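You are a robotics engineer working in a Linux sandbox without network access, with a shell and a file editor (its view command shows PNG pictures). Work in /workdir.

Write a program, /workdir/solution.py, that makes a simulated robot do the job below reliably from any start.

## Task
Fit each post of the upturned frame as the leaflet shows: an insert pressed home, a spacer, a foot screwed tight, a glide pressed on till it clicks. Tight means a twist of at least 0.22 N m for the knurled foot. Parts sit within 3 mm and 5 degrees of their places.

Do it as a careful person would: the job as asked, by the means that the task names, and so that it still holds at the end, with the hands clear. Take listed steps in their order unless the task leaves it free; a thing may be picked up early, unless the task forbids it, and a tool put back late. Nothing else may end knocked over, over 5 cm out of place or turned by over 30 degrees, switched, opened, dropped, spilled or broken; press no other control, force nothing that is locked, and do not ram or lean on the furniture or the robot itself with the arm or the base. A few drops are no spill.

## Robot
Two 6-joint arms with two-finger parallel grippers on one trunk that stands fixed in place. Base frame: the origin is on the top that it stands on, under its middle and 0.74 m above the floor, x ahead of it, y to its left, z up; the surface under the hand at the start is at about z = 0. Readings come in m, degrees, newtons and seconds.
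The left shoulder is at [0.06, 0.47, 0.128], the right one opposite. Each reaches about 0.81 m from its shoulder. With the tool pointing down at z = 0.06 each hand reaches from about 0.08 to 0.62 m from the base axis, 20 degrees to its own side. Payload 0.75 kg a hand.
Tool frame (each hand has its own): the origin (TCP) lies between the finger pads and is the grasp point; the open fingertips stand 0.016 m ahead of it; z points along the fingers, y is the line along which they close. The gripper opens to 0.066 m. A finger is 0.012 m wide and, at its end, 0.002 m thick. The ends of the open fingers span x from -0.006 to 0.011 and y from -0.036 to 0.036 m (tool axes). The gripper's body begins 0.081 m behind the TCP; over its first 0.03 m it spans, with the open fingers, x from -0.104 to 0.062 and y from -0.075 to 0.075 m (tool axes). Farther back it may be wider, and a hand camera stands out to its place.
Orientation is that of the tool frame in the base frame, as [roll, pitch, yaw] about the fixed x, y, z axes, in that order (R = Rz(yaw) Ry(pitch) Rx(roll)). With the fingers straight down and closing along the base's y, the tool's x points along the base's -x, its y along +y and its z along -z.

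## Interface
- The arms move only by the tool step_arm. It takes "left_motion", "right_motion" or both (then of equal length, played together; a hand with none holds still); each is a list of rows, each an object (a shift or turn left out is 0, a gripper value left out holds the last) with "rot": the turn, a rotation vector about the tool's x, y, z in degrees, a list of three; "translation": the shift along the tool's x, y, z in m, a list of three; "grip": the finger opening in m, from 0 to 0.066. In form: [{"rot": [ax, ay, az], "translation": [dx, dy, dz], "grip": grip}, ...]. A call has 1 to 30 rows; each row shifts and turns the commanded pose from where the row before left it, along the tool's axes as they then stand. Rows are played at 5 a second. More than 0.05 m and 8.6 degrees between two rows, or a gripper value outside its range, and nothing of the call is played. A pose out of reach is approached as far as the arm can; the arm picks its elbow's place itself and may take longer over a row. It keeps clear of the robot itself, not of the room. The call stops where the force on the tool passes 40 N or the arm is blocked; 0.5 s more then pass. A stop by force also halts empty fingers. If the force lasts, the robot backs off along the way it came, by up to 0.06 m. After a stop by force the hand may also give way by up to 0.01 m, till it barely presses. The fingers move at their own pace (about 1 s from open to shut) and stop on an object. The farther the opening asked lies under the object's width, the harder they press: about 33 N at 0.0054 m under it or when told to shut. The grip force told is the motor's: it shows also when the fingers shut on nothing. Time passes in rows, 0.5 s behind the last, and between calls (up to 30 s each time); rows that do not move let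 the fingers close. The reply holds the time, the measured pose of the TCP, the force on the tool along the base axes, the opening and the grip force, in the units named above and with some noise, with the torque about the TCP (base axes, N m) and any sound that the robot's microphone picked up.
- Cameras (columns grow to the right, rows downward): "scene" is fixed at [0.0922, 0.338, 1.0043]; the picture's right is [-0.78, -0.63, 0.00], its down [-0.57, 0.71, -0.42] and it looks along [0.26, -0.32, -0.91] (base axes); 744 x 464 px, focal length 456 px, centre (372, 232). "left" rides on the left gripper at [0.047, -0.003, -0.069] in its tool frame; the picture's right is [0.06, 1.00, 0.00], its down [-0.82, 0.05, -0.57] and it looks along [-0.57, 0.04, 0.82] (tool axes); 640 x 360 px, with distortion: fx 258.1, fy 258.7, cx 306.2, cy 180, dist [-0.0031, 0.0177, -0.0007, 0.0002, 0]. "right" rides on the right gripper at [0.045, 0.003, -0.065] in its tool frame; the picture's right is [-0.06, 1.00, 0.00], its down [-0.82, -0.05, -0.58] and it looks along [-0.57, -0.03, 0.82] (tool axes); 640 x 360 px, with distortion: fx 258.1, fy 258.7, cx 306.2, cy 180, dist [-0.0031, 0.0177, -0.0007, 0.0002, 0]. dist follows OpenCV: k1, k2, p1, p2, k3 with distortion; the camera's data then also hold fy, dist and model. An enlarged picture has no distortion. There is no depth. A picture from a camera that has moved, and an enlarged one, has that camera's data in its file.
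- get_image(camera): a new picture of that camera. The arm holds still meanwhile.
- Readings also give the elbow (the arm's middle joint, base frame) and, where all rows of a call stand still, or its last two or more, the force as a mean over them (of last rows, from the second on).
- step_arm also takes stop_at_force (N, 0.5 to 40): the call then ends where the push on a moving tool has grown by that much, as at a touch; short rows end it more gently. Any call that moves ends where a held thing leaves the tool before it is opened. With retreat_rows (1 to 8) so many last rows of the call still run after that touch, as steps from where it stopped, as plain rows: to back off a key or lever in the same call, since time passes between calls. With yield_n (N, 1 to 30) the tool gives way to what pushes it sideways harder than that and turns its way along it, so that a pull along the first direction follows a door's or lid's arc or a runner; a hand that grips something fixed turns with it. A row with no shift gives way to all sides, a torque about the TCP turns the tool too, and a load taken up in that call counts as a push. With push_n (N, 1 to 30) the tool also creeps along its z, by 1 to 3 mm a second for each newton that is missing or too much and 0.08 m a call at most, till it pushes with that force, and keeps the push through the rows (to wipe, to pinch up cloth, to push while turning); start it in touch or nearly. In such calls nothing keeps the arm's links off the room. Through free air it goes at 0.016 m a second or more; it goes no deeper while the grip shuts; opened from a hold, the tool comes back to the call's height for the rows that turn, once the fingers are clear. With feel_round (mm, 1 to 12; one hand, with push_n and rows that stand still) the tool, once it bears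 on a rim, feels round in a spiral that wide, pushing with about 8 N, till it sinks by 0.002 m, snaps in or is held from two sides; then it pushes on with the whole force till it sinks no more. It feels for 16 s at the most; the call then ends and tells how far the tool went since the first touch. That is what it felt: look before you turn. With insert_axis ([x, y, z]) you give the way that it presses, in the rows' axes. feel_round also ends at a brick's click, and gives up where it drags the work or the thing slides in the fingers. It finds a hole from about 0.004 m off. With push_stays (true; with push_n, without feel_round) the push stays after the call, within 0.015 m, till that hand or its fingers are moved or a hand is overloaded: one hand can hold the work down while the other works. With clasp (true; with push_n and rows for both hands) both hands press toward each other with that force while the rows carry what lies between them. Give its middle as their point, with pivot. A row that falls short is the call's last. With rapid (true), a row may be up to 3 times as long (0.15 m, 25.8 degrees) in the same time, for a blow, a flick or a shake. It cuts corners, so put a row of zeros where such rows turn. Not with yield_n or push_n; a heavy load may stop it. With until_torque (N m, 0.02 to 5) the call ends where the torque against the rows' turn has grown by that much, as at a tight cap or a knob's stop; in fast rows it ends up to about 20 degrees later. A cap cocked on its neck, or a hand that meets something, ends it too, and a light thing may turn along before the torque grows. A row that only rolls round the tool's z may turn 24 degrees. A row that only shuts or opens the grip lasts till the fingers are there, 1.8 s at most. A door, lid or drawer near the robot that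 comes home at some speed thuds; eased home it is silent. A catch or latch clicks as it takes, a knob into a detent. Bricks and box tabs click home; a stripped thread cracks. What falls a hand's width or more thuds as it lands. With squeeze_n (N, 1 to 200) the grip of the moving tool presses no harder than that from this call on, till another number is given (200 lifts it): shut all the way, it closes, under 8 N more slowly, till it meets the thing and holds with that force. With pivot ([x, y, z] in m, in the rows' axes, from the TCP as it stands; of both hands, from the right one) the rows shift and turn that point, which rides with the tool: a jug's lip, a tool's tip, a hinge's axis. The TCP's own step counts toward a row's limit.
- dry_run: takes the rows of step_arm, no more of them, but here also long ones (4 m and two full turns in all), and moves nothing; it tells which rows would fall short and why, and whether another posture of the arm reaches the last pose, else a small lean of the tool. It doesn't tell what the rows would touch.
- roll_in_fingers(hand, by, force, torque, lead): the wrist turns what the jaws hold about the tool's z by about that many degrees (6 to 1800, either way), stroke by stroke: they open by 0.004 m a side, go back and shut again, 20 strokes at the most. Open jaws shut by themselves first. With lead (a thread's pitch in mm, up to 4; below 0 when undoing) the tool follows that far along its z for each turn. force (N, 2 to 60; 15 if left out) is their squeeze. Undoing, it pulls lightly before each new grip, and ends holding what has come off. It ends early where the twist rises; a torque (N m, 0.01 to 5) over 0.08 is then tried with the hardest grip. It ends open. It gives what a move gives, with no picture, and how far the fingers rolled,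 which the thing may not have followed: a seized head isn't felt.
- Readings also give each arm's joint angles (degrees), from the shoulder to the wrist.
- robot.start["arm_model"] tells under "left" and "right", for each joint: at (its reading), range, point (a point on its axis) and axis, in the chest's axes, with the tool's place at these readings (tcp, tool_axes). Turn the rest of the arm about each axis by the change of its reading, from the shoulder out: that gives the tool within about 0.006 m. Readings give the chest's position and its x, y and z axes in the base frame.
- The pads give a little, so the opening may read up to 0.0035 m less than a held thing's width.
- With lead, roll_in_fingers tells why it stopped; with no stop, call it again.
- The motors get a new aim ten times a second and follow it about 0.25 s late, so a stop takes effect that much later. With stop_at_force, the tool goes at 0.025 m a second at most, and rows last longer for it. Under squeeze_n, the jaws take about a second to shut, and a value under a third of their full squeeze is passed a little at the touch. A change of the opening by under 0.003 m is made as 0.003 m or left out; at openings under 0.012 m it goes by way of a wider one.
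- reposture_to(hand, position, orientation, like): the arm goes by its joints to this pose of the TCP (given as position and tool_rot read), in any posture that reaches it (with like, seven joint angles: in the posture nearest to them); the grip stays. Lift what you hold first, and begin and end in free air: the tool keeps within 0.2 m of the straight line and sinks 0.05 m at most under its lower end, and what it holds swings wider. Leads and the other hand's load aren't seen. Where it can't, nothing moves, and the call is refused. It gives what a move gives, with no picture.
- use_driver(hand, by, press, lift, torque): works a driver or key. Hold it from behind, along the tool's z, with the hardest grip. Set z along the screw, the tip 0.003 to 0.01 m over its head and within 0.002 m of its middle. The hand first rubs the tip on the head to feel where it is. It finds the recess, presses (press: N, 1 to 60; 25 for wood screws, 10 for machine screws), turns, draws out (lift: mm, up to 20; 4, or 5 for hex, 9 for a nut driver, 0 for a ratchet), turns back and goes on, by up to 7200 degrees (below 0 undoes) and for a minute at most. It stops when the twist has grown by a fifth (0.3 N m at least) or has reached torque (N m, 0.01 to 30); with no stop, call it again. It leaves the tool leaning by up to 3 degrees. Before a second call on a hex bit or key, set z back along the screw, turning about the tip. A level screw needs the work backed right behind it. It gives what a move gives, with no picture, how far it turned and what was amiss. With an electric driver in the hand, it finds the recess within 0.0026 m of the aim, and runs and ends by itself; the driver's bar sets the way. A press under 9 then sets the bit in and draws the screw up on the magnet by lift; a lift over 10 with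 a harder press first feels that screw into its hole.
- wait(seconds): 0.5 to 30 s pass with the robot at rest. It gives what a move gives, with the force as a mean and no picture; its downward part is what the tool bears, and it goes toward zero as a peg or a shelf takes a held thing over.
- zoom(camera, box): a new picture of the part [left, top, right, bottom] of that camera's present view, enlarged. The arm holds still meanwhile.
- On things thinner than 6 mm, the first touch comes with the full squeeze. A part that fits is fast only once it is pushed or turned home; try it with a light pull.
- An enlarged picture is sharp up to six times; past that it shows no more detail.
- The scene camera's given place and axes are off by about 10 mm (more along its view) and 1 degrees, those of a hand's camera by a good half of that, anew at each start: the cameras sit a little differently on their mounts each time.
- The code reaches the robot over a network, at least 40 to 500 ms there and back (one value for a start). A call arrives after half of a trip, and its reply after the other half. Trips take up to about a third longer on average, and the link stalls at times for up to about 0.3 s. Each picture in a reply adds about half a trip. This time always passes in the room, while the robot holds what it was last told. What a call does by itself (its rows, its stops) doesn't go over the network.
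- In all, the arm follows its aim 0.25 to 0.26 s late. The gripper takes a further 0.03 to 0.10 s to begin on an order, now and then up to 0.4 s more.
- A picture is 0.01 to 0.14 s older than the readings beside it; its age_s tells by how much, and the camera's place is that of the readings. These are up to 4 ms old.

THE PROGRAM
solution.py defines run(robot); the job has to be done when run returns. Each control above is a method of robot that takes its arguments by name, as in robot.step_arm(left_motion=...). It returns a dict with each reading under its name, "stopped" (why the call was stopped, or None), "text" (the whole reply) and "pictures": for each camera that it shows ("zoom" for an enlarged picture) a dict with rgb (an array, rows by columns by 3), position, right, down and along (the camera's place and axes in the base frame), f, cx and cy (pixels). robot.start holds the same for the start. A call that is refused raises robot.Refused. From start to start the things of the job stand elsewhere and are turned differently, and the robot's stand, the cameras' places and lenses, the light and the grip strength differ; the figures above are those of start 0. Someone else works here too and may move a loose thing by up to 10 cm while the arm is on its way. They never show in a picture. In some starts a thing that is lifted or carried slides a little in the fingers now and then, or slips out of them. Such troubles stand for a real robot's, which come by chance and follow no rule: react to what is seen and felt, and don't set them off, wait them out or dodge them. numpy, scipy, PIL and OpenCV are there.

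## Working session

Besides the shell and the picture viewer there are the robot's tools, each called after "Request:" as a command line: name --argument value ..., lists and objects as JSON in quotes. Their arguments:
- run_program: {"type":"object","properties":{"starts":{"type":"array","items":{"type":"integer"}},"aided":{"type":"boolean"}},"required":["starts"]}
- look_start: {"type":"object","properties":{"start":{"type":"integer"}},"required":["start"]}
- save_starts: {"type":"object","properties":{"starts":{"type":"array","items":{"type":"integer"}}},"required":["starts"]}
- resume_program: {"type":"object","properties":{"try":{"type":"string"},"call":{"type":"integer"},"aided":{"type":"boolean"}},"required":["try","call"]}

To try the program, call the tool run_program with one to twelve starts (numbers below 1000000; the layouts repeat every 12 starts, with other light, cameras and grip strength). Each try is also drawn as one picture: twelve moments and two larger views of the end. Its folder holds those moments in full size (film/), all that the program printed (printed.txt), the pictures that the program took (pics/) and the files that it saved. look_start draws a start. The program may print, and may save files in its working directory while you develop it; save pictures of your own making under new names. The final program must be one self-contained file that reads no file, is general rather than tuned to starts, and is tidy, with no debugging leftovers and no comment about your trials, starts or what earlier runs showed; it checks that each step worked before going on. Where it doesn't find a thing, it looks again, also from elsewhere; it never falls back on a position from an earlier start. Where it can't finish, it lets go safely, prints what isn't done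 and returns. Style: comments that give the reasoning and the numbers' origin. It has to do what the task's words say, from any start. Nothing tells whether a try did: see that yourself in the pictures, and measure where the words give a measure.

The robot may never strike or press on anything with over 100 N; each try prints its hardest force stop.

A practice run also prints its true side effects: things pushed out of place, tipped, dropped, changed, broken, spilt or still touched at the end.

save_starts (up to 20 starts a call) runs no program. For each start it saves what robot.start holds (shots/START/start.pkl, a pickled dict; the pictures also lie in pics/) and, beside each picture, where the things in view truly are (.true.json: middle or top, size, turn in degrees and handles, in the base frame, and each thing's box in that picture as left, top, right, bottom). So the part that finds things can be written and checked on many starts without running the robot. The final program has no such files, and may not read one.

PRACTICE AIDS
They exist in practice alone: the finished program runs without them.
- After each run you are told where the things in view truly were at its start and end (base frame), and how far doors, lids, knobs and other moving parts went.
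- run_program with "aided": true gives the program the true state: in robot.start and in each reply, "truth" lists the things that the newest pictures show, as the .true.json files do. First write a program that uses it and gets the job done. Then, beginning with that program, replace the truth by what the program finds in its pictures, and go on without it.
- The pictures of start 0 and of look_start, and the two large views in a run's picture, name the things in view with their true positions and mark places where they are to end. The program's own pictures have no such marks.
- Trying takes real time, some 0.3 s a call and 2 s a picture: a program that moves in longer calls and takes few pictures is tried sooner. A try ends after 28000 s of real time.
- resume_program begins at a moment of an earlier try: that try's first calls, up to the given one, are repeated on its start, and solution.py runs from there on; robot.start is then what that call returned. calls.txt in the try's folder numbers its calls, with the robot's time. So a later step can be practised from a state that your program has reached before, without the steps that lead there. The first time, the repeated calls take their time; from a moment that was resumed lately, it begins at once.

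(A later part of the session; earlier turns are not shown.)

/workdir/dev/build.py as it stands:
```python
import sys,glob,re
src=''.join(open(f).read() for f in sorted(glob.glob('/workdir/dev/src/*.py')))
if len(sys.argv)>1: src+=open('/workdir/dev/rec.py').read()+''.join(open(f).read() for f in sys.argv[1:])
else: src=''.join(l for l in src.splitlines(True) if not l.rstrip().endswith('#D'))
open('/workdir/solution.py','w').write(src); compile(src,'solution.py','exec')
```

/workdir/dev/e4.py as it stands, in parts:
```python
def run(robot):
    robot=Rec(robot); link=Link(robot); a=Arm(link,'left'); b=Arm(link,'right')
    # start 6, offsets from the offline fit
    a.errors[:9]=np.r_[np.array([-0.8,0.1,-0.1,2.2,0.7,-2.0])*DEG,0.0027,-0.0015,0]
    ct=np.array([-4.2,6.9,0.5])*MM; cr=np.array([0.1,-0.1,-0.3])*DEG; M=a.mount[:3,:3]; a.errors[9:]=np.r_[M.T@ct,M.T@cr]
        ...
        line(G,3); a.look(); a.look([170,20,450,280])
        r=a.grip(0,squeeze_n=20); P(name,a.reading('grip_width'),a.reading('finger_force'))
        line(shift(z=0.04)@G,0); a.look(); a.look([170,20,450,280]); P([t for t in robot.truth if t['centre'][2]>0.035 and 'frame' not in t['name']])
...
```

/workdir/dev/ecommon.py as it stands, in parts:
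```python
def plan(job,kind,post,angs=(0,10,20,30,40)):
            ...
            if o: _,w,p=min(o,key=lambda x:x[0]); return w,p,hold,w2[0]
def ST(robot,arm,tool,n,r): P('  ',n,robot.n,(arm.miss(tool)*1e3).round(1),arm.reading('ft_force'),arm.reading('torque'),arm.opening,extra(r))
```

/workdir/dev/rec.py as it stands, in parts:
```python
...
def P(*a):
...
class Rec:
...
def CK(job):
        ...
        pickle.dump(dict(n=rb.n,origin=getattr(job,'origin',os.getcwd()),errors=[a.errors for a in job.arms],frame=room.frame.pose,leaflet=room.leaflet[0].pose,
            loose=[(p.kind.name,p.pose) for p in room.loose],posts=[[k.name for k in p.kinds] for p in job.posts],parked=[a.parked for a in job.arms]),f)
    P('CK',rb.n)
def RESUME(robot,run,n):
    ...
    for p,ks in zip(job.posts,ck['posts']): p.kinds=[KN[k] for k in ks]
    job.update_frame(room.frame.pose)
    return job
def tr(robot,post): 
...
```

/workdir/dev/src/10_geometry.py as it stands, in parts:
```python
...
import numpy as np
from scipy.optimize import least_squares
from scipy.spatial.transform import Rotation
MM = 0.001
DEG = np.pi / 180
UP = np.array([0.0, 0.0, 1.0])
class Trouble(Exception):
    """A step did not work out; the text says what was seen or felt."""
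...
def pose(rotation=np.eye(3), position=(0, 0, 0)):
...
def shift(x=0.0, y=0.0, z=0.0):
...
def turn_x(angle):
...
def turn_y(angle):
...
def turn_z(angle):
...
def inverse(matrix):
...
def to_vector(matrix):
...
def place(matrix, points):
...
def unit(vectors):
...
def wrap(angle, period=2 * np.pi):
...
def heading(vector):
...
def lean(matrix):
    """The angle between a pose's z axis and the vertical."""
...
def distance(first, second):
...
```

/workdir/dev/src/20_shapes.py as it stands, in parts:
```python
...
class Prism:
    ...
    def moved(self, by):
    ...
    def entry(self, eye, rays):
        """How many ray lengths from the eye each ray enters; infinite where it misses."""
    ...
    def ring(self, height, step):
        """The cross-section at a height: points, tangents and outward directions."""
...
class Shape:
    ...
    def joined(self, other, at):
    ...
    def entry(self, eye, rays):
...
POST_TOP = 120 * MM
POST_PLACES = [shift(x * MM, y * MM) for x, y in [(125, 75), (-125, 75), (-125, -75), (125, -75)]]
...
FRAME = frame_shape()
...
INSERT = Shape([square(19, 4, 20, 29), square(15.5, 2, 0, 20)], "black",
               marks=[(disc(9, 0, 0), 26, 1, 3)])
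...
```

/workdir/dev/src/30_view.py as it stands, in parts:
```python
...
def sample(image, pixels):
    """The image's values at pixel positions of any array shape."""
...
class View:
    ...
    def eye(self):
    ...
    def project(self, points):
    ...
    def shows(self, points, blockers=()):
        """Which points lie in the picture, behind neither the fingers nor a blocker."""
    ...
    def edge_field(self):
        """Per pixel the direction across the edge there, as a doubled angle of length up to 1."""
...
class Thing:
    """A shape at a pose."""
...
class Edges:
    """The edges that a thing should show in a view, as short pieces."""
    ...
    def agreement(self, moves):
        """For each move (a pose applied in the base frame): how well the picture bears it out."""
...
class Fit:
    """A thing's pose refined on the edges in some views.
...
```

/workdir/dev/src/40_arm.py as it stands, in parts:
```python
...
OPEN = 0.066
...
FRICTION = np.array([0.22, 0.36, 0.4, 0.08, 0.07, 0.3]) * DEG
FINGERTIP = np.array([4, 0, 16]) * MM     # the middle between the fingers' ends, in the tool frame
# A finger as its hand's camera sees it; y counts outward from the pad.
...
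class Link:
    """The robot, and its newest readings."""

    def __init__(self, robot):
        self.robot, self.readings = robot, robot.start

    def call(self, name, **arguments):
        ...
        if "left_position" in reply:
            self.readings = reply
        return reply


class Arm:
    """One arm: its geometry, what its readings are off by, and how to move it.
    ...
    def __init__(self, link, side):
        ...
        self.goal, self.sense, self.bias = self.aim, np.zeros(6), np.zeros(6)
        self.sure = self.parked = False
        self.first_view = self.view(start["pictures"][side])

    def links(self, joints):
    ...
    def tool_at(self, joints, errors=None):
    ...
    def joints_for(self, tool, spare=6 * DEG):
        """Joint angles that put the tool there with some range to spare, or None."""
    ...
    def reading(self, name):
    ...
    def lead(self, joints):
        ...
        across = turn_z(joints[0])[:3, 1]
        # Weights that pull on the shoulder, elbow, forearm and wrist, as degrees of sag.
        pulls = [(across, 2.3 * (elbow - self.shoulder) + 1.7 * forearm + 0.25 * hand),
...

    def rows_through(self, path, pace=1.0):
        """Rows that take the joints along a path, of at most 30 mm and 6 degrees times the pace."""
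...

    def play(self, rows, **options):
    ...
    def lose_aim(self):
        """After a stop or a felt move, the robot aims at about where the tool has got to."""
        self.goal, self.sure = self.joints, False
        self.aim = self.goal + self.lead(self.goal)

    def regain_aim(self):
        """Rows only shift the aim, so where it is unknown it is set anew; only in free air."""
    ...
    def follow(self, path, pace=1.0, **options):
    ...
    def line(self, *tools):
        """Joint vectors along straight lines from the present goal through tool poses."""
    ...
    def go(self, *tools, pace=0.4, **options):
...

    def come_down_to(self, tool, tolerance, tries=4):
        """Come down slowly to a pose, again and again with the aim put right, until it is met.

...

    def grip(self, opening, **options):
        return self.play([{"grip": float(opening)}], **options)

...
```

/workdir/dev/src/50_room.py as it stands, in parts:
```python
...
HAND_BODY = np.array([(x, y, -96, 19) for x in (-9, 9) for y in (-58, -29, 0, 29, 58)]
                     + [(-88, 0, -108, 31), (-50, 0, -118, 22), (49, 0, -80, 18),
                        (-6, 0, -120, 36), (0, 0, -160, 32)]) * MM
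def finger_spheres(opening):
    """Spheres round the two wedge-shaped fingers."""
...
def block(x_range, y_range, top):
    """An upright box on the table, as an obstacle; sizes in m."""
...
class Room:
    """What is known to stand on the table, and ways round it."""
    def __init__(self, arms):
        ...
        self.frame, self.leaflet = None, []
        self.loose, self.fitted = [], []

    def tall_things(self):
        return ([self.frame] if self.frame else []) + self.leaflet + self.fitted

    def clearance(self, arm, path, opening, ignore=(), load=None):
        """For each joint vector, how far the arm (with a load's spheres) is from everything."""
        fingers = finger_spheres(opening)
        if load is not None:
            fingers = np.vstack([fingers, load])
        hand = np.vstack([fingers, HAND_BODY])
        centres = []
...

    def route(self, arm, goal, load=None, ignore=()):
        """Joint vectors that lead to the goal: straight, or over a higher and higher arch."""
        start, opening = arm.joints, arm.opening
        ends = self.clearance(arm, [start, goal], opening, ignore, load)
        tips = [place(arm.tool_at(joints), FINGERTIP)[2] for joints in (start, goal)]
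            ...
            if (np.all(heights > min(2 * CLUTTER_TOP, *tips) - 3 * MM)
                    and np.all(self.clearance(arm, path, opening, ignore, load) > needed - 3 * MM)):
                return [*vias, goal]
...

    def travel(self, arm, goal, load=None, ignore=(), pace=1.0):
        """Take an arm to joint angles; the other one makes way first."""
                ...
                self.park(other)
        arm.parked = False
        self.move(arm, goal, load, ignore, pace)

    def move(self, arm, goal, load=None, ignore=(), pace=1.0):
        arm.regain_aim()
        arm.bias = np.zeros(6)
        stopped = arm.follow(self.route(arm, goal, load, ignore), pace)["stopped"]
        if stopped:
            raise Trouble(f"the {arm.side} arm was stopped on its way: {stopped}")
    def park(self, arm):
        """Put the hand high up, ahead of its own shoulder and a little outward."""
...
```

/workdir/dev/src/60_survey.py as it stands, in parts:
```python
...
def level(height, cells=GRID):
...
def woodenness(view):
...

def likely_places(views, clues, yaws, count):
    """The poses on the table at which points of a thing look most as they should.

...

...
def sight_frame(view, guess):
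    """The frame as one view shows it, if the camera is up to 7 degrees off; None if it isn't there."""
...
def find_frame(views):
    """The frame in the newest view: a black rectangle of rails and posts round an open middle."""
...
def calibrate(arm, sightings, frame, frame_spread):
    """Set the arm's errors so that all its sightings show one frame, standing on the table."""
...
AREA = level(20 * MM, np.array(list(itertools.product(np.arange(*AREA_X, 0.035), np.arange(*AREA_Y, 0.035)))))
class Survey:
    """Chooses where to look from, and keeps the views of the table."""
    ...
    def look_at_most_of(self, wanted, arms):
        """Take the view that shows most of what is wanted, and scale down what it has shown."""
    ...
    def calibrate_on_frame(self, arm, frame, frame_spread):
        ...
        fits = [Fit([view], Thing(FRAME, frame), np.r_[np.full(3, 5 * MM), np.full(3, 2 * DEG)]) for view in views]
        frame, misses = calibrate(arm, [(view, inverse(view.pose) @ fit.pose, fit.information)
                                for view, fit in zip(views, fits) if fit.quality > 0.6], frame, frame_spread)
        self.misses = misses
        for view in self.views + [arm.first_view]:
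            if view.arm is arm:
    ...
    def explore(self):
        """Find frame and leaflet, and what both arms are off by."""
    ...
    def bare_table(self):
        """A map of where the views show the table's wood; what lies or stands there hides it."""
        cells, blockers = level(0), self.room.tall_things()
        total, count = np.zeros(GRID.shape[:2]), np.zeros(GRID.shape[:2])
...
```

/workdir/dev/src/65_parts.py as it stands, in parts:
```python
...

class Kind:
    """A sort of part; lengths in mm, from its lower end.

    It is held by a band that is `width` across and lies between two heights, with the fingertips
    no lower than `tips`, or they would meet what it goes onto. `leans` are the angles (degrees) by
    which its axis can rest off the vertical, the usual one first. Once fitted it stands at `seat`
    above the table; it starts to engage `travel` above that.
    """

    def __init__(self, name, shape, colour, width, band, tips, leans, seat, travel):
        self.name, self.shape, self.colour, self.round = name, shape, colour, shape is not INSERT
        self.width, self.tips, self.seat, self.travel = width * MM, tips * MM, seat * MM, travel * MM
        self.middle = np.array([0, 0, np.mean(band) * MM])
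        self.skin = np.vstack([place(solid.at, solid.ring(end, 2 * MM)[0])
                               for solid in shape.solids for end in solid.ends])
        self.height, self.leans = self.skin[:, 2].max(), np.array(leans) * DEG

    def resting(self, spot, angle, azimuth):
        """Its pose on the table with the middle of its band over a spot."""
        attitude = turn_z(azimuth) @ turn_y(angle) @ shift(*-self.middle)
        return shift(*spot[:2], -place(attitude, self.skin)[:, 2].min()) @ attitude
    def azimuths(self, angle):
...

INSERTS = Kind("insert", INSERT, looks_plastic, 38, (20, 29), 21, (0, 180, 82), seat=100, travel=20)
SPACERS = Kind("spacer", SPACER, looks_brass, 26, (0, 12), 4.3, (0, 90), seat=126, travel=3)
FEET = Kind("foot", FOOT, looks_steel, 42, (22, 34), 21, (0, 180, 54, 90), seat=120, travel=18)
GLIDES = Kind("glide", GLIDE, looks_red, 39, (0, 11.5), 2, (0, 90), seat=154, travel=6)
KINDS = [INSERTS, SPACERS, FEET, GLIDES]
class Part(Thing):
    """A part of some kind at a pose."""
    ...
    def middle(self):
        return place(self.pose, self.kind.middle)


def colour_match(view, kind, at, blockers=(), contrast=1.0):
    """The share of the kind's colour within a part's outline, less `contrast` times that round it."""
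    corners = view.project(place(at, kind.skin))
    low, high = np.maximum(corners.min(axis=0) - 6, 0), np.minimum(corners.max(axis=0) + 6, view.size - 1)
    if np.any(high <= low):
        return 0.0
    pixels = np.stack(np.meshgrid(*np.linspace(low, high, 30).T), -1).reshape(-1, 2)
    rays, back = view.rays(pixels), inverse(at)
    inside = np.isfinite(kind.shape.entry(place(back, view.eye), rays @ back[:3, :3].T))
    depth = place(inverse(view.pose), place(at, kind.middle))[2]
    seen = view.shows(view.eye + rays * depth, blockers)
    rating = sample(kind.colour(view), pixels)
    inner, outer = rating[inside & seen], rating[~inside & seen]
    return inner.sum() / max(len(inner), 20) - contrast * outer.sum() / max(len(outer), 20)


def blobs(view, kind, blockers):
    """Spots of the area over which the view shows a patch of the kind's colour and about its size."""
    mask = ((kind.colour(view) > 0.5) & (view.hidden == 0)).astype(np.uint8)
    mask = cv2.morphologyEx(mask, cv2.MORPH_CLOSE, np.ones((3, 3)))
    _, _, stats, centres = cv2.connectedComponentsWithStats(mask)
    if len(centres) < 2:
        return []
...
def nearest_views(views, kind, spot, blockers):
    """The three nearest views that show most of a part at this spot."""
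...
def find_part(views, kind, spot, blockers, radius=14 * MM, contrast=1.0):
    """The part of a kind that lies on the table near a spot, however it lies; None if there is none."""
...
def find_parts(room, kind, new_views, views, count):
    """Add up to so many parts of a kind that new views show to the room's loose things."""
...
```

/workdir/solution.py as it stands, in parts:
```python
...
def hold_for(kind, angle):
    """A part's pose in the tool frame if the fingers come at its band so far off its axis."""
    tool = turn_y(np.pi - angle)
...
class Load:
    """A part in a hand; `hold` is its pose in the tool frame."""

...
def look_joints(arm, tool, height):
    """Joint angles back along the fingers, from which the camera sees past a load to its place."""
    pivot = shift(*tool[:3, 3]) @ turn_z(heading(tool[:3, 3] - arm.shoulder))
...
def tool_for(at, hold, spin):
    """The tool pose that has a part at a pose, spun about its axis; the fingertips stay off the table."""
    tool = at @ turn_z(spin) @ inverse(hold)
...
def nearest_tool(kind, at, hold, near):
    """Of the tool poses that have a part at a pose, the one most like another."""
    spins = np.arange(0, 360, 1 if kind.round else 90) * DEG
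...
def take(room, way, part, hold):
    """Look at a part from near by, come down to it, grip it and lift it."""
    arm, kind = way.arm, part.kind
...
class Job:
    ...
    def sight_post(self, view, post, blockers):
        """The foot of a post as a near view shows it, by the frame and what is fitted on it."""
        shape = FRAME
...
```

```bash
cd /workdir/dev && python - <<'E'
p='src/40_arm.py'; s=open(p).read()
s=s.replace('''FINGERTIP = np.array([4, 0, 16]) * MM''','''# The joints' springs in N m per radian; from aim and force readings while pressing on a post.
STIFFNESS = np.array([43, 265, 227, 10, 37, 10])
FINGERTIP = np.array([4, 0, 16]) * MM''')
s=s.replace('''    """The robot, and its newest readings."""

    def __init__(self, robot):
        self.robot, self.readings = robot, robot.start
''','''    """The robot, its newest readings, and the sounds heard since `heard` was last emptied."""

    def __init__(self, robot):
        self.robot, self.readings, self.heard = robot, robot.start, ""
''')
s=s.replace('''            self.readings = reply
        return reply
''','''            self.readings = reply
        self.heard += str(reply.get("heard", ""))
        if reply.get("heard") or reply.get("stopped"): P('    !',self.robot.n,reply.get("heard"),reply.get("stopped")) #D
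        return reply
''')
s=s.replace('''        self.sure = self.parked = False
''','''        self.sure = self.parked = False
        self.pressing, self.load = 0.0, None
''')
a=s.index('        # Weights that pull on the shoulder'); b=s.index('    def rows_through')
s=s[:a]+'''        axes = [across, across, unit(forearm), unit(np.cross(forearm, hand))]
        # Weights pull on the shoulder, elbow, forearm and wrist; these levers give degrees of sag.
        weights = [2.3 * (elbow - self.shoulder) + 1.7 * forearm + 0.25 * hand,
                   1.8 * forearm + 0.25 * hand, 0.6 * hand, 0.6 * hand]
        sag = (np.cross(weights, UP) * axes).sum(axis=1) * DEG
        # What the fingertips press on bends the joints the other way. Aiming lower instead would
        # push sideways as well, by up to half as much.
        levers = place(tool, FINGERTIP) - np.array([self.shoulder, elbow, wrist, wrist])
        give = (np.cross(levers, UP) * axes).sum(axis=1) * self.pressing / STIFFNESS[1:5]
        return np.r_[0, sag - give, 0] + FRICTION * self.sense + self.bias

'''+s[b:]
s=s.replace('''        self.goal, self.sure = self.joints, False
''','''        self.goal, self.sure, self.pressing = self.joints, False, 0.0
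''')
a=s.index('    def come_down_to'); b=s.index('    def grip(')
s=s[:a]+'''    def come_down_to(self, tool, tolerance, tries=4, back=UP):
        """Come slowly to a pose from 8 mm back, again and again with the aim put right, until it is met.

        Small nudges make a joint stick and jump; the end of a slow, steady move repeats to 0.7 mm.
        """
        for attempt in range(tries):
            rows = self.rows_through(self.line(shift(*8 * MM * back) @ tool), 0.25)
            reply = self.play(rows + self.rows_through(self.line(tool), 0.1), stop_at_force=25)
            miss = self.miss(tool)
            if reply["stopped"] or miss @ back > 6 * MM:
                raise Trouble(f"the {self.side} hand met something {miss @ back / MM:.0f} mm too early")
            if np.linalg.norm(miss - 0.3 * (miss @ back) * back) < tolerance * (1 + attempt / 4) or attempt == tries - 1:
                return
            self.bias = self.bias + 0.8 * (self.goal - self.joints)
            self.goal = self.joints

    def press(self, force):
        """Go over gently to pressing straight down with about that force; gives the force read."""
        rows = []
        for self.pressing in np.linspace(self.pressing, force, int(abs(force - self.pressing) / 3) + 2)[1:]:
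            rows += self.rows_through([self.goal])
        self.play(rows + [{}] * 3)
        return self.reading("ft_force")[2]

'''+s[b:]
open(p,'w').write(s)

p='src/50_room.py'; s=open(p).read()
s=s.replace('''    def clearance(self, arm, path, opening, ignore=(), load=None):
        """For each joint vector, how far the arm (with a load's spheres) is from everything."""
        fingers = finger_spheres(opening)
        if load is not None:
            fingers = np.vstack([fingers, load])
''','''    def clearance(self, arm, path, opening, ignore=(), load=None):
        """For each joint vector, how far the arm (with a load) is from everything."""
        fingers = finger_spheres(opening)
        if load:
            fingers = np.vstack([fingers, load.spheres()])
''')
s=s.replace("def route(self, arm, goal, load=None, ignore=()):","def route(self, arm, goal):")
s=s.replace("self.clearance(arm, [start, goal], opening, ignore, load)","self.clearance(arm, [start, goal], opening, load=arm.load)")
s=s.replace("self.clearance(arm, path, opening, ignore, load) >","self.clearance(arm, path, opening, load=arm.load) >")
s=s.replace("def travel(self, arm, goal, load=None, ignore=(), pace=1.0):","def travel(self, arm, goal):")
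s=s.replace('''        arm.parked = False
        self.move(arm, goal, load, ignore, pace)

    def move(self, arm, goal, load=None, ignore=(), pace=1.0):
        arm.regain_aim()
        arm.bias = np.zeros(6)
        stopped = arm.follow(self.route(arm, goal, load, ignore), pace)["stopped"]
''','''        self.move(arm, goal)

    def move(self, arm, goal):
        arm.regain_aim()
        arm.bias, arm.parked = np.zeros(6), False
        stopped = arm.follow(self.route(arm, goal))["stopped"]
''')
open(p,'w').write(s)

p='src/65_parts.py'; s=open(p).read()
a=s.index('class Kind:'); b=s.index('    def resting')
s=s[:a]+'''class Kind:
    """A sort of part; lengths in mm, from its lower end.

    It is held with `squeeze` newtons by a band that is `width` across and lies between two
    heights, with the fingertips no lower than `tips`, or they would meet what it goes onto.
    `leans` are the angles (degrees) by which its axis can rest off the vertical, the usual one
    first. Once fitted it stands at `seat` above the table. It starts to engage `travel` above
    that, and goes down freely until it is `proud` above it.
    """

    def __init__(self, name, shape, colour, width, band, tips, leans, seat, travel, proud, squeeze=200):
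        self.name, self.shape, self.colour, self.round = name, shape, colour, shape is not INSERT
        self.width, self.tips, self.squeeze = width * MM, tips * MM, squeeze
        self.seat, self.travel, self.proud = seat * MM, travel * MM, proud * MM
        self.middle = np.array([0, 0, np.mean(band) * MM])
        self.skin = np.vstack([place(solid.at, solid.ring(end, 2 * MM)[0])
                               for solid in shape.solids for end in solid.ends])
        self.height, self.leans = self.skin[:, 2].max(), np.array(leans) * DEG

'''+s[b:]
s=s.replace("seat=100, travel=20)","seat=100, travel=20, proud=1)").replace("seat=126, travel=3)","seat=126, travel=3, proud=0)").replace("seat=120, travel=18)","seat=120, travel=18, proud=6)").replace("seat=154, travel=6)","seat=154, travel=6, proud=3, squeeze=15)")
s=s.replace('''        return place(self.pose, self.kind.middle)

''','''        return place(self.pose, self.kind.middle)


def sight_part(view, part, about, near, far, blockers=()):
    """Fit a part that should be within the spread `near` of its pose, but may be within `far`."""
    best = Fit([view], part, near, about, blockers, windows=(6, 4, 2.5, 2, 1.5))
    # A fit finds edges only some pixels off, so it is also started from the best of many guesses.
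    guesses = np.random.default_rng(0).normal(size=(4000, 6)) * far
    moves = np.tile(np.eye(4), (len(guesses), 1, 1))
    moves[:, :3, :3], moves[:, :3, 3] = Rotation.from_rotvec(guesses[:, 3:]).as_matrix(), guesses[:, :3]
    moves = about @ moves @ inverse(about)
    bar = best.quality + 0.08
    for move in moves[np.argsort(-Edges(view, part, blockers).agreement(moves))[:5]]:
        fit = Fit([view], part, far, about, blockers, start=move @ part.pose)
        if fit.quality > bar and fit.count > best.count / 2:
            best, bar = fit, fit.quality
    best.found = best.quality + colour_match(view, part.kind, best.pose, blockers, contrast=0) > 1.1
    return best


def spread(shifts, turns):
    """Standard deviations of a pose, from mm and degrees."""
    return np.r_[np.array(shifts) * MM, np.array(turns) * DEG]

''')
open(p,'w').write(s)
E
cat > src/70_hands.py <<'E'


# ---------------------------------------------------------------------------
# Taking and carrying parts
# ---------------------------------------------------------------------------

TIP_CORNERS = FINGERTIP + np.array([[5.5, 0, 0], [-5.5, 0, 0]]) * MM
STEEPEST = 52 * DEG      # tilted more, the hand's camera would meet the table
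PLAY = 18 * MM           # how much wider than a part the fingers open round it
# Angles between the fingers and a part's axis at which it can be stood upright, and handed over.
STANDING_HOLDS = np.array([0, 10, 20, 30, 40, 50, -20]) * DEG
HANDING_HOLDS = np.array([180, -160, -140, 160, 110, -110, 130, -125, 90, -90]) * DEG


def hold_for(kind, angle, deeper=0.0):
    """A part's pose in the tool frame if the fingers come at its band so far off its axis."""
    tool = turn_y(np.pi - angle)
    tip = kind.middle + 5 * MM * tool[:3, 2]
    if np.cos(angle) > 0.1:
        tip[2] = max(tip[2], kind.tips + TIP_CORNERS[:, 0].std() * abs(np.sin(angle)))
    return inverse(shift(*tip - deeper * UP) @ tool @ shift(*-FINGERTIP))


class Load:
    """A part in a hand; `hold` is its pose in the tool frame."""

    def __init__(self, arm, kind, hold):
        self.arm, self.kind, self.hold = arm, kind, hold

    def part(self):
        return Part(self.kind, self.arm.tool @ self.hold)

    def spheres(self):
        rim = place(self.hold, self.kind.skin[::6])
        return np.c_[rim, np.full(len(rim), 1 * MM)]

    def is_held(self):
        # The pads give, so the opening reads up to 3.5 mm under the width.
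        return -6 * MM < self.arm.opening - self.kind.width < 2 * MM

    def sight(self):
        """Look, and correct the hold: the part can slide and pitch between the pads. Gives the view."""
        if not self.is_held():
            raise Trouble(f"the {self.kind.name} has slipped out of the fingers")
        view = self.arm.look()
        tool = self.arm.tool_at(view.joints)
        fit = sight_part(view, Part(self.kind, tool @ self.hold), tool @ shift(*FINGERTIP),
                         spread((1.5, 1, 1.5), (1.5, 1.5, 2)), spread((4, 0.7, 4), (1, 8, 1)))
        about=tool@shift(*FINGERTIP); P('  load',self.arm.link.robot.n,round(fit.quality,2),fit.count,fit.found,(to_vector(inverse(about)@fit.pose@inverse(tool@self.hold)@about)*[1e3,1e3,1e3,57,57,57]).round(1)) #D
        self.hold = inverse(tool) @ fit.pose
        return view


class Way:
    """A tool pose that has a part at its place, and the joint angles to look at that place from."""

    def __init__(self, arm, hold, tool, look, cost):
        self.arm, self.hold, self.tool, self.look, self.cost = arm, hold, tool, look, cost


def look_joints(arm, tool, height):
    """Joint angles back along the fingers, from which the camera sees past a load to its place."""
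    pivot = shift(*tool[:3, 3]) @ turn_z(heading(tool[:3, 3] - arm.shoulder))
    for swing in np.array([0, 8, 16]) * DEG:
        joints = arm.joints_for(pivot @ turn_y(-swing) @ inverse(pivot) @ tool @ shift(-15 * MM, 0, -height))
        if joints is not None:
            return joints
    return None


def tool_for(at, hold, spin):
    """The tool pose that has a part at a pose, spun about its axis; the fingertips stay off the table."""
    tool = at @ turn_z(spin) @ inverse(hold)
    return shift(z=max(0, 2.5 * MM - place(tool, TIP_CORNERS)[:, 2].min())) @ tool


def nearest_tool(kind, at, hold, near):
    """Of the tool poses that have a part at a pose, the one most like another."""
    spins = np.arange(0, 360, 1 if kind.round else 90) * DEG
    return tool_for(at, hold, max(spins, key=lambda spin: np.trace(
        (at @ turn_z(spin) @ inverse(hold))[:3, :3].T @ near[:3, :3])))


def best_way(room, arm, kind, at, hold, ignore=()):
    """The best way in which an arm can come down to have a part at a pose, or None."""
    options = []
    for spin in np.arange(0, 360, 15 if kind.round else 90) * DEG:
        tool = tool_for(at, hold, spin)
        if abs(tool[2, 1]) < np.sin(12 * DEG) and -tool[2, 2] > np.cos(STEEPEST):
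            path = [arm.joints_for(tool), arm.joints_for(shift(z=kind.travel + 12 * MM) @ tool)]
            if path[0] is not None and path[1] is not None:
                path.append(look_joints(arm, tool, kind.travel + 55 * MM))
                if path[2] is not None and np.abs(np.diff(path, axis=0)).max() < 40 * DEG:
                    options.append((tool, path))
    if not options:
        return None
    gaps = room.clearance(arm, [joints for _, path in options for joints in path],
                          kind.width + PLAY, ignore).reshape(-1, 3).min(axis=1)
    # Room to spare counts most; then steep fingers, an unrolled forearm and a bent elbow, which
    # keep the arm exact. Places where the fingers have met something before count against a way.
    found = [Way(arm, hold, tool, path[2],
                 max(0, 18 - gap / MM) + (np.pi - lean(tool)) / DEG / 5 + abs(path[0][3]) / DEG / 6
                 + abs(path[0][5]) / DEG / 40 + max(0, 30 - path[1][2] / DEG) / 2
                 + sum(40 * (tool[:3, 1] @ other[:3, 1]) ** 2 for other in room.balked if distance(tool, other) < 30 * MM))
             for (tool, path), gap in zip(options, gaps) if gap > 2 * MM]
    return min(found, key=lambda way: way.cost, default=None)


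def ways_by_hold(room, kind, at, angles, ignore=()):
    """The best way for each arm and angle of hold that has one."""
    found = {(arm, angle): best_way(room, arm, kind, at, hold_for(kind, angle), ignore)
             for arm in room.arms for angle in angles}
    return {key: way for key, way in found.items() if way}


def grasp(arm, part):
    """Shut the fingers on a part that lies between them."""
    hold = inverse(arm.tool) @ part.pose
    load = Load(arm, part.kind, shift(y=-place(hold, part.kind.middle)[1]) @ hold)
    arm.grip(0, squeeze_n=part.kind.squeeze)
    P('  gripped',arm.opening,arm.reading('finger_force')) #D
    if not load.is_held():
        raise Trouble(f"the fingers closed to {arm.opening / MM:.0f} mm, not on the {part.kind.name}")
    return load


def release(arm, way):
    """Open the fingers, rise clear of the part, and look back at it."""
    kind, arm.load = arm.load.kind, None
    arm.grip(kind.width + PLAY)
    arm.go(shift(z=20 * MM) @ arm.tool_at(arm.goal))
    arm.follow([way.look], 0.6)
    return arm.look()


def take(room, way, part):
    """Look at a part from near by, come down to it, grip it and lift it."""
    arm, kind = way.arm, part.kind
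    arm.grip(kind.width + PLAY)
    room.travel(arm, way.look)
    seen = find_part([arm.look()], kind, part.middle, room.tall_things(), contrast=0.2)
    if seen is None:
        room.loose.remove(part)
        room.lost_at = part.middle
        raise Trouble(f"the {kind.name} is no longer where it was")
    P(' take',arm.link.robot.n,kind.name,arm.side,(part.middle*1e3).round(),round((np.pi-lean(way.hold))/DEG),round(way.cost),round(seen.score,2),((seen.middle-part.middle)*1e3).round(1),round(lean(seen.pose)/DEG,1)) #D
    part.pose = seen.pose
    tool = nearest_tool(kind, part.pose, way.hold, way.tool)
    if np.abs(to_vector(inverse(way.tool) @ tool)[3:]).max() > 15 * DEG:
        raise Trouble(f"the {kind.name} lies differently now")
    room.balked.append(tool)
    arm.go(shift(z=kind.travel + 12 * MM) @ tool, pace=0.6)
    arm.come_down_to(tool, 1.3 * MM)
    arm.load = grasp(arm, part)
    room.balked.pop()
    room.loose.remove(part)
    arm.go(shift(z=kind.travel + 12 * MM) @ tool, pace=0.3)
    arm.follow([way.look], 0.6)
    return arm.load


def hand_spheres(tool, opening):
    spheres = np.vstack([finger_spheres(opening), HAND_BODY])
    return place(tool, spheres[:, :3]), spheres[:, 3]


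def meeting(room, load, taker):
    """Where two hands can meet with their fingers crossed: joint angles of the giver, and a way for the taker."""
    kind, giver, hold = load.kind, load.arm, hold_for(load.kind, 0)
    options = []
    for x, spin, cross in itertools.product((0.28, 0.36), np.arange(0, 360, 15) * DEG, (1, -1)):
        # The part is held high between the arms, with its upper end towards the taker.
        at = shift(x, 0, 0.34) @ turn_x(-np.sign(taker.shoulder[1]) * np.pi / 2) @ turn_z(spin) @ shift(*-kind.middle)
        giving = at @ inverse(load.hold)
        taking = at @ turn_z(heading(load.hold[1, :2]) + (1 + cross) * np.pi / 2) @ inverse(hold)
        postures = [giver.joints_for(giving), taker.joints_for(taking), look_joints(taker, taking, 60 * MM)]
        if all(joints is not None for joints in postures) and np.abs(postures[1] - postures[2]).max() < 40 * DEG:
            (first, first_radii), (second, second_radii) = (hand_spheres(tool, kind.width + PLAY) for tool in (giving, taking))
            gap = min((np.linalg.norm(first[:, None] - second, axis=2) - first_radii[:, None] - second_radii).min(),
                      *room.clearance(giver, postures[:1], OPEN), *room.clearance(taker, postures[1:], OPEN))
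            cost = max(0, 15 - gap / MM) + sum(abs(joints[3]) + abs(joints[5]) for joints in postures) / DEG / 60
            if gap > 2 * MM:
                options.append((postures[0], Way(taker, hold, taking, postures[2], cost)))
    if not options:
        raise Trouble(f"the hands cannot meet to turn the {kind.name} over")
    return min(options, key=lambda option: option[1].cost)


def hand_over(room, load):
    """Pass a part that is held from below or from the side to the other hand, which takes it from above."""
    kind, giver = load.kind, load.arm
    taker = room.arms[1 - room.arms.index(giver)]
    joints, way = meeting(room, load, taker)
    room.travel(giver, joints)
    taker.grip(kind.width + PLAY)
    room.move(taker, way.look)
    load.sight()
    part = load.part()
    # Each arm's errors were measured with the hand pointing down; here they are larger.
    fit = sight_part(taker.look(), part, part.pose @ shift(*kind.middle),
                     spread((3, 3, 3), (2, 2, 3)), spread((7, 7, 4), (2, 2, 3)))
    P('  meet',taker.link.robot.n,round(way.cost),round(fit.quality,2),fit.found,(to_vector(inverse(part.pose)@fit.pose)*[1e3,1e3,1e3,57,57,57]).round(1),(joints/DEG).round(),(way.look/DEG).round()) #D
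    if not fit.found:
        raise Trouble(f"the {taker.side} camera does not make out the {kind.name} in the other hand")
    part.pose = fit.pose
    tool = nearest_tool(kind, part.pose, way.hold, way.tool)
    taker.go(tool @ shift(z=-25 * MM))
    taker.come_down_to(tool, 1.3 * MM, back=-tool[:3, 2])
    taker.load, giver.load = grasp(taker, part), None
    giver.grip(kind.width + PLAY)
    giver.go(giver.tool_at(giver.goal) @ shift(z=-70 * MM))
    room.park(giver)
    taker.load.sight()
    return taker.load
E
cat > src/80_job.py <<'E'


# ---------------------------------------------------------------------------
# The job
# ---------------------------------------------------------------------------

PITCH = 1.5 * MM       # of the feet's M10 thread; 4 turns take up the 6 mm that a foot stands proud
TIGHT = 0.35           # N m; 0.22 are asked for, and the joints' friction blurs the reading by 0.1


class Post:
    """One of the frame's posts: the kinds of part on it, and how far the last one is from home."""

    def __init__(self, room, at):
        self.room, self.at, self.kinds, self.proud, self.parts = room, at, [], 0.0, []

    def seat(self, kind):
        return self.room.frame.pose @ self.at @ shift(z=kind.seat)

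    def heights(self):
        return [(kind, kind.seat + self.proud * (kind is self.kinds[-1])) for kind in self.kinds]

    def has(self, kind):
        return kind in self.kinds and not (self.proud and kind is self.kinds[-1])


class Job:
    def __init__(self, robot):
        self.link = Link(robot)
        self.arms = [Arm(self.link, "left"), Arm(self.link, "right")]
        self.room = Room(self.arms)
        self.survey = Survey(self.room)
        self.posts = [Post(self.room, at) for at in POST_PLACES]

    # -- Keeping track of the frame

    def update_frame(self, at):
        self.room.frame.pose = at
        for post in self.posts:
            post.parts = [Part(kind, at @ post.at @ shift(z=height)) for kind, height in post.heights()]
        self.room.fitted = [part for post in self.posts for part in post.parts]

    def sight_post(self, view, post, blockers=()):
        """The foot of a post as a near view shows it, by the frame and what is fitted on it."""
        shape = FRAME
        for each in self.posts:
            for kind, height in each.heights():
                shape = shape.joined(kind.shape, each.at @ shift(z=height))
        frame = self.room.frame.pose
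        top = frame @ post.at @ shift(z=POST_TOP)
        fit = Fit([view], Thing(shape, frame), spread((4, 4, 1), (0.3, 0.3, 1.5)), top, blockers,
                  windows=(8, 5, 3, 2, 1.5))
        P('  post',self.link.robot.n,round(fit.quality,2),fit.count,(to_vector(inverse(top)@fit.pose@inverse(frame)@top)*[1e3,1e3,1e3,57,57,57]).round(1)) #D
        if fit.quality < 0.5:
            self.frame_in_doubt = True
            raise Trouble("the frame is not where it was")
        top = place(fit.pose @ post.at, [0, 0, POST_TOP])
        upright = shift(*top[:2]) @ turn_z(heading(fit.pose[:, 0]))
        self.update_frame(upright @ inverse(post.at))
        return shift(z=top[2] - POST_TOP) @ upright

    # -- Getting a part into the right hand

    def choose(self, kind, posts):
        """The post to serve next, the way to take a part for it, and the part."""
        room = self.room
        parts = [part for part in room.loose if part.kind is kind]
        outs = [ways_by_hold(room, kind, post.seat(kind), STANDING_HOLDS, post.parts) for post in posts]
        ins = [ways_by_hold(room, kind, part.pose, STANDING_HOLDS, [part])
               or ways_by_hold(room, kind, part.pose, HANDING_HOLDS, [part]) for part in parts]
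        # A hold that does not suit the post means setting the part down once on the way.
        plans = [[min(((way.cost + (out[key].cost if key in out else 50), way) for key, way in taking.items()),
                      key=lambda plan: plan[0], default=(1000, None)) for taking in ins] for out in outs]
        pairs = [pair for pair in zip(*linear_sum_assignment([[cost for cost, _ in row] for row in plans]))
                 if plans[pair[0]][pair[1]][1]]
        P(' choose',[[round(c) for c,_ in row] for row in plans],[round(min((w.cost for w in o.values()),default=-1)) for o in outs]) #D
        if not pairs:
            room.loose = [part for part in room.loose if part not in parts]
            raise Trouble(f"no hand can get at a {kind.name}")
        # The most awkward post comes first, while the others are still low.
        row, column = max(pairs, key=lambda pair: min((way.cost for way in outs[pair[0]].values()), default=0))
        return posts[row], plans[row][column][1], parts[column]

    def ferry_places(self, load, post):
        """Ways to stand a load on the bare table, where a hand that reaches the post can take it."""
        room, kind = self.room, load.kind
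        onward = ways_by_hold(room, kind, post.seat(kind), STANDING_HOLDS, post.parts) if post else {}
        arms = [load.arm] + [min(onward.values(), key=lambda way: way.cost).arm] if onward else [load.arm]
        found = []
        for spot in self.survey.free_spots(arms):
            for azimuth in kind.azimuths(0)[::3]:
                at = kind.resting(spot, 0, azimuth)
                way = best_way(room, load.arm, kind, at, load.hold)
                costs = [way.cost + out.cost + again.cost for (arm, _), out in onward.items() if way
                         for again in [best_way(room, arm, kind, at, out.hold)] if again]
                if costs or (way and not onward):
                    found.append((min(costs, default=way.cost), way, at))
            if len(found) >= 8:
                break
        return [(way, at) for _, way, at in sorted(found, key=lambda entry: entry[0])]

    def set_down(self, load, post=None):
        """Stand a load upright on a spot that a last look shows to be bare."""
        arm, kind, room = load.arm, load.kind, self.room
        for way, at in self.ferry_places(load, post):
            room.travel(arm, way.look)
            view = load.sight()
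            P('  spot',(at[:2,3]*1e3).round(),round(way.cost),round(clutter(view, at[:3, 3], [load.part()]),3)) #D
            if clutter(view, at[:3, 3], [load.part()]) < TIDY:
                break
            self.survey.views.append(view)
        else:
            raise Trouble(f"no place was found to set the {kind.name} down")
        tool = nearest_tool(kind, at, load.hold, way.tool)
        arm.go(shift(z=30 * MM) @ tool)
        arm.come_down_to(shift(z=3 * MM) @ tool, 1.3 * MM)
        arm.go(shift(z=-1.5 * MM) @ tool, pace=0.07)
        room.lost_at = at[:3, 3]
        part = find_part([release(arm, way)], kind, at[:3, 3], room.tall_things(), 25 * MM, contrast=0.2)
        if part is None:
            raise Trouble(f"the {kind.name} has not stayed where it was set down")
        P('  stood',((part.pose[:3,3]-at[:3,3])*1e3).round(1),round(lean(part.pose)/DEG,1)) #D
        room.loose.append(part)

    # -- Fitting

    def press_home(self, arm, kind):
        """Press harder and harder until the part is heard to snap in, and ease off."""
        # Push fits take up to 25 N, the reading includes some friction, and the robot stops at 40 N.
        felt = arm.pressing
        for force in (12, 20, 27, 33, 36):
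            if "snap" in self.link.heard or "click" in self.link.heard:
                break
            felt = arm.press(arm.pressing + min(force - felt, 12))
            P('   press',round(arm.pressing),arm.reading('ft_force'),(arm.miss(arm.tool_at(arm.goal))*1e3).round(1)) #D
        arm.press(0)
        return "snap" in self.link.heard or "click" in self.link.heard

    def lower(self, load, way, post):
        """Bring a load down into its place on a post, as far as it goes freely; tells if it went in."""
        arm, kind = load.arm, load.kind
        self.room.travel(arm, way.look)
        view = load.sight()
        seat = self.sight_post(view, post, [load.part()]) @ shift(z=kind.seat)
        tool = nearest_tool(kind, seat, load.hold, way.tool)
        if np.abs(to_vector(inverse(way.tool) @ tool)[3:]).max() > 6 * DEG:
            return False
        arm.go(shift(z=kind.travel + 12 * MM) @ tool, pace=0.5)
        arm.come_down_to(shift(z=kind.travel + 2.5 * MM) @ tool, 0.6 * MM, tries=6)
        P('  over',self.link.robot.n,(arm.miss(tool)*1e3).round(1)) #D
        self.link.heard = ""
        # A part that has missed its opening is still at the height where it should have engaged.
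        engaged = kind.travel - min(2.5 * MM, (kind.travel - kind.proud) / 3)
        arm.go(shift(z=kind.travel - 6 * MM) @ tool, pace=0.1, stop_at_force=25)
        P('  in',(arm.miss(tool)*1e3).round(1),arm.reading('ft_force')) #D
        if arm.miss(tool)[2] > engaged:
            arm.press(5)
            P('  in5',(arm.miss(tool)*1e3).round(1),arm.reading('ft_force')) #D
        if arm.miss(tool)[2] > engaged and kind is not GLIDES:
            arm.play([{}] * 5, push_n=8, feel_round=4, insert_axis=(-tool[2, :3]).tolist())
            P('  felt',(arm.miss(tool)*1e3).round(1),arm.reading('ft_force')) #D
            if arm.miss(tool)[2] > engaged:
                back_off(arm)
                return False
        rest = kind.proud - 2 * MM - (arm.tool_at(arm.goal) - tool)[2, 3]
        if rest < 0:
            arm.pressing = 0
            arm.go(shift(z=rest) @ arm.tool_at(arm.goal), pace=0.1, stop_at_force=25)
        P('  down',(arm.miss(tool)*1e3).round(1),arm.reading('ft_force')) #D
        if not load.is_held():
            raise Trouble(f"the {kind.name} has slipped out of the fingers")
        return True

    def put_on(self, load, post):
        """Put a load onto a post, if that can be done as it is held, and see that it stays there."""
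        arm, kind = load.arm, load.kind
        for _ in range(3):
            way = best_way(self.room, arm, kind, post.seat(kind), load.hold, post.parts)
            if way is None:
                return False
            if self.lower(load, way, post):
                break
        else:
            return False
        home = kind in (INSERTS, GLIDES) and self.press_home(arm, kind)
        arm.press(0)
        view = release(arm, way)
        post.kinds.append(kind)
        post.proud = 0 if home else kind.proud
        self.check_top(view, post)
        return True

    def check_top(self, view, post):
        """See that a post's newest part sits where it should."""
        kind, height = post.heights()[-1]
        part = Part(kind, self.sight_post(view, post) @ shift(z=height))
        fit = sight_part(view, part, part.pose @ shift(*kind.middle),
                         spread((1, 1, 1), (1, 1, 1)), spread((3, 3, 3), (3, 3, 3)))
        P('  top',round(fit.quality,2),fit.found,(to_vector(inverse(part.pose)@fit.pose)*[1e3,1e3,1e3,57,57,57]).round(1),tr(self.link.robot,post)) #D
        if not fit.found:
            post.kinds.pop()
            post.proud, self.room.lost_at = 0, part.middle
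            self.update_frame(self.room.frame.pose)
            raise Trouble(f"the {kind.name} is not on its post")

    def push_with_fingertips(self, kind, post):
        """Press a part home from above that did not snap in while it was held."""
        way = min(ways_by_hold(self.room, kind, post.seat(kind), STANDING_HOLDS, post.parts).values(),
                  key=lambda way: way.cost, default=None)
        if way is None:
            raise Trouble(f"no hand can get at the {kind.name} to press it")
        arm = way.arm
        # So far apart, the tips bear on the floor of an insert's recess, either side of its thread.
        arm.grip(15 * MM)
        self.room.travel(arm, way.look)
        top = place(self.sight_post(arm.look(), post), [0, 0, kind.seat + kind.height - 3 * MM * (kind is INSERTS)])
        corners = place(way.tool, TIP_CORNERS)
        tool = shift(*top - [*corners.mean(axis=0)[:2], corners[:, 2].min()]) @ way.tool
        arm.go(shift(z=25 * MM) @ tool)
        arm.come_down_to(shift(z=kind.proud + 6 * MM) @ tool, 1 * MM)
        self.link.heard = ""
        arm.go(tool, pace=0.1, stop_at_force=25)
        home = self.press_home(arm, kind)
        back_off(arm)
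        if not home:
            raise Trouble(f"the {kind.name} does not snap in")
        post.proud = 0

    def sweep(self, post):
        """The arm, hold and range of spins (from the highest) for the best strokes round a foot."""
        options, seat = [], post.seat(FEET)
        for arm, angle in itertools.product(self.arms, np.array([0, 12, 18, 24, 30, 38]) * DEG):
            hold, spins = hold_for(FEET, angle, deeper=3 * MM), np.arange(360, -360, -10) * DEG
            run = []
            for spin in spins:
                tool = tool_for(seat, hold, spin)
                low, high = arm.joints_for(tool), arm.joints_for(shift(z=FEET.proud + 8 * MM) @ tool)
                if (low is None or high is None or abs(low[3]) > 50 * DEG
                        or self.room.clearance(arm, [low], FEET.width + PLAY, post.parts)[0] < 8 * MM):
                    run = []
                    continue
                run = [(spin, low, high)] if run and np.abs(low - run[-1][1]).max() > 25 * DEG else run + [(spin, low, high)]
                # Upright, only the wrist turns. Tilted, the whole arm swings and strays from the circle.
                run = run[-10:] if angle else run[-19:]
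                middle = run[len(run) // 2]
                look = look_joints(arm, tool_for(seat, hold, middle[0]), 70 * MM)
                if len(run) > 4 and look is not None:
                    cost = (200 / len(run) + angle / DEG / 4 + abs(middle[1][3]) / DEG / 3 + abs(middle[1][5]) / DEG / 40
                            + max(0, 30 - min(each[2][2] for each in run) / DEG) / 2)
                    options.append((Way(arm, hold, tool_for(seat, hold, middle[0]), look, cost), [each[0] for each in run]))
        if not options:
            raise Trouble("no hand can get round the foot to turn it")
        return min(options, key=lambda option: option[0].cost)

    def screw(self, post):
        """Turn a foot clockwise, stroke by stroke, until it twice resists with the torque asked for."""
        way, spins = self.sweep(post)
        arm = way.arm
        arm.grip(FEET.width + PLAY)
        self.room.travel(arm, way.look)
        seat = self.sight_post(arm.look(), post) @ shift(z=FEET.seat)
        seat = shift(*seat[:3, 3]) @ pose(post.seat(FEET)[:3, :3])
        P(' screw',arm.side,round((np.pi-lean(way.hold))/DEG),len(spins),round(way.cost)) #D

        def tools(spins):
            return [tool_for(shift(z=post.proud) @ seat, way.hold, spin) for spin in spins]

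        middle = len(spins) // 2
        arm.go(shift(z=25 * MM) @ tools(spins)[middle])
        arm.come_down_to(tools(spins)[middle], 1 * MM)
        turned, resisted, reached = 0.0, 0, middle
        while resisted < 2:
            if turned > 2 * np.pi * (FEET.proud / PITCH + 2):
                raise Trouble("the foot turns on and on without getting tight")
            arm.regain_aim()
            arm.go(*tools(spins[reached::-1]), pace=1.2)
            P('   at',(arm.miss(tools(spins)[0])*1e3).round(1)) #D
            grasp(arm, post.parts[-1])
            before = arm.tool
            reply = arm.go(*tools(spins[1:]), pace=0.3 if resisted or post.proud < PITCH / 2 else 1.0, until_torque=TIGHT)
            stroke = (heading(before[:, 1]) - heading(arm.tool[:, 1]) + np.pi / 2) % (2 * np.pi) - np.pi / 2
            P('   stroke',self.link.robot.n,round(stroke/DEG),round((turned+stroke)/DEG),(arm.miss(tools(spins)[-1])*1e3).round(1),arm.reading('ft_force'),arm.reading('torque')) #D
            arm.grip(FEET.width + PLAY)
            turned += stroke
            post.proud = max(post.proud - PITCH * stroke / (2 * np.pi), 0.1 * MM)
            reached = int(np.clip(stroke / (10 * DEG), 0, len(spins) - 1))
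            resisted = 0 if not reply["stopped"] else resisted + 1 if stroke < 25 * DEG else 1
        arm.regain_aim()
        arm.go(*tools(spins[reached:middle:-1 if reached > middle else 1]), tools(spins)[middle], pace=1.2)
        post.proud = 0
        arm.go(shift(z=25 * MM) @ tools(spins)[middle])
        arm.follow([way.look], 0.6)
        self.check_top(arm.look(), post)

    # -- The order of work

    def step(self, kind, posts):
        """Do the next thing that brings the posts nearer to having their parts of a kind."""
        for post in posts:
            if kind in post.kinds:
                return self.screw(post) if kind is FEET else self.push_with_fingertips(kind, post)
        if not any(part.kind is kind for part in self.room.loose):
            self.survey.search(kind)
        post, way, part = self.choose(kind, posts)
        load = take(self.room, way, part)
        if lean(load.hold) < 120 * DEG:
            load = hand_over(self.room, load)
        if not self.put_on(load, post):
            self.set_down(load, post)

    def recover(self):
        """After trouble: get both hands empty and clear, and find the frame again if need be."""
        for arm in self.arms:
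            if arm.load and not arm.load.is_held():
                self.room.lost_at, arm.load = arm.tool[:3, 3], None
            if not arm.parked:
                if not arm.load:
                    arm.grip(min(max(arm.opening + 8 * MM, 30 * MM), OPEN))
                back_off(arm)
        if self.frame_in_doubt:
            self.update_frame(self.survey.find_frame_again())
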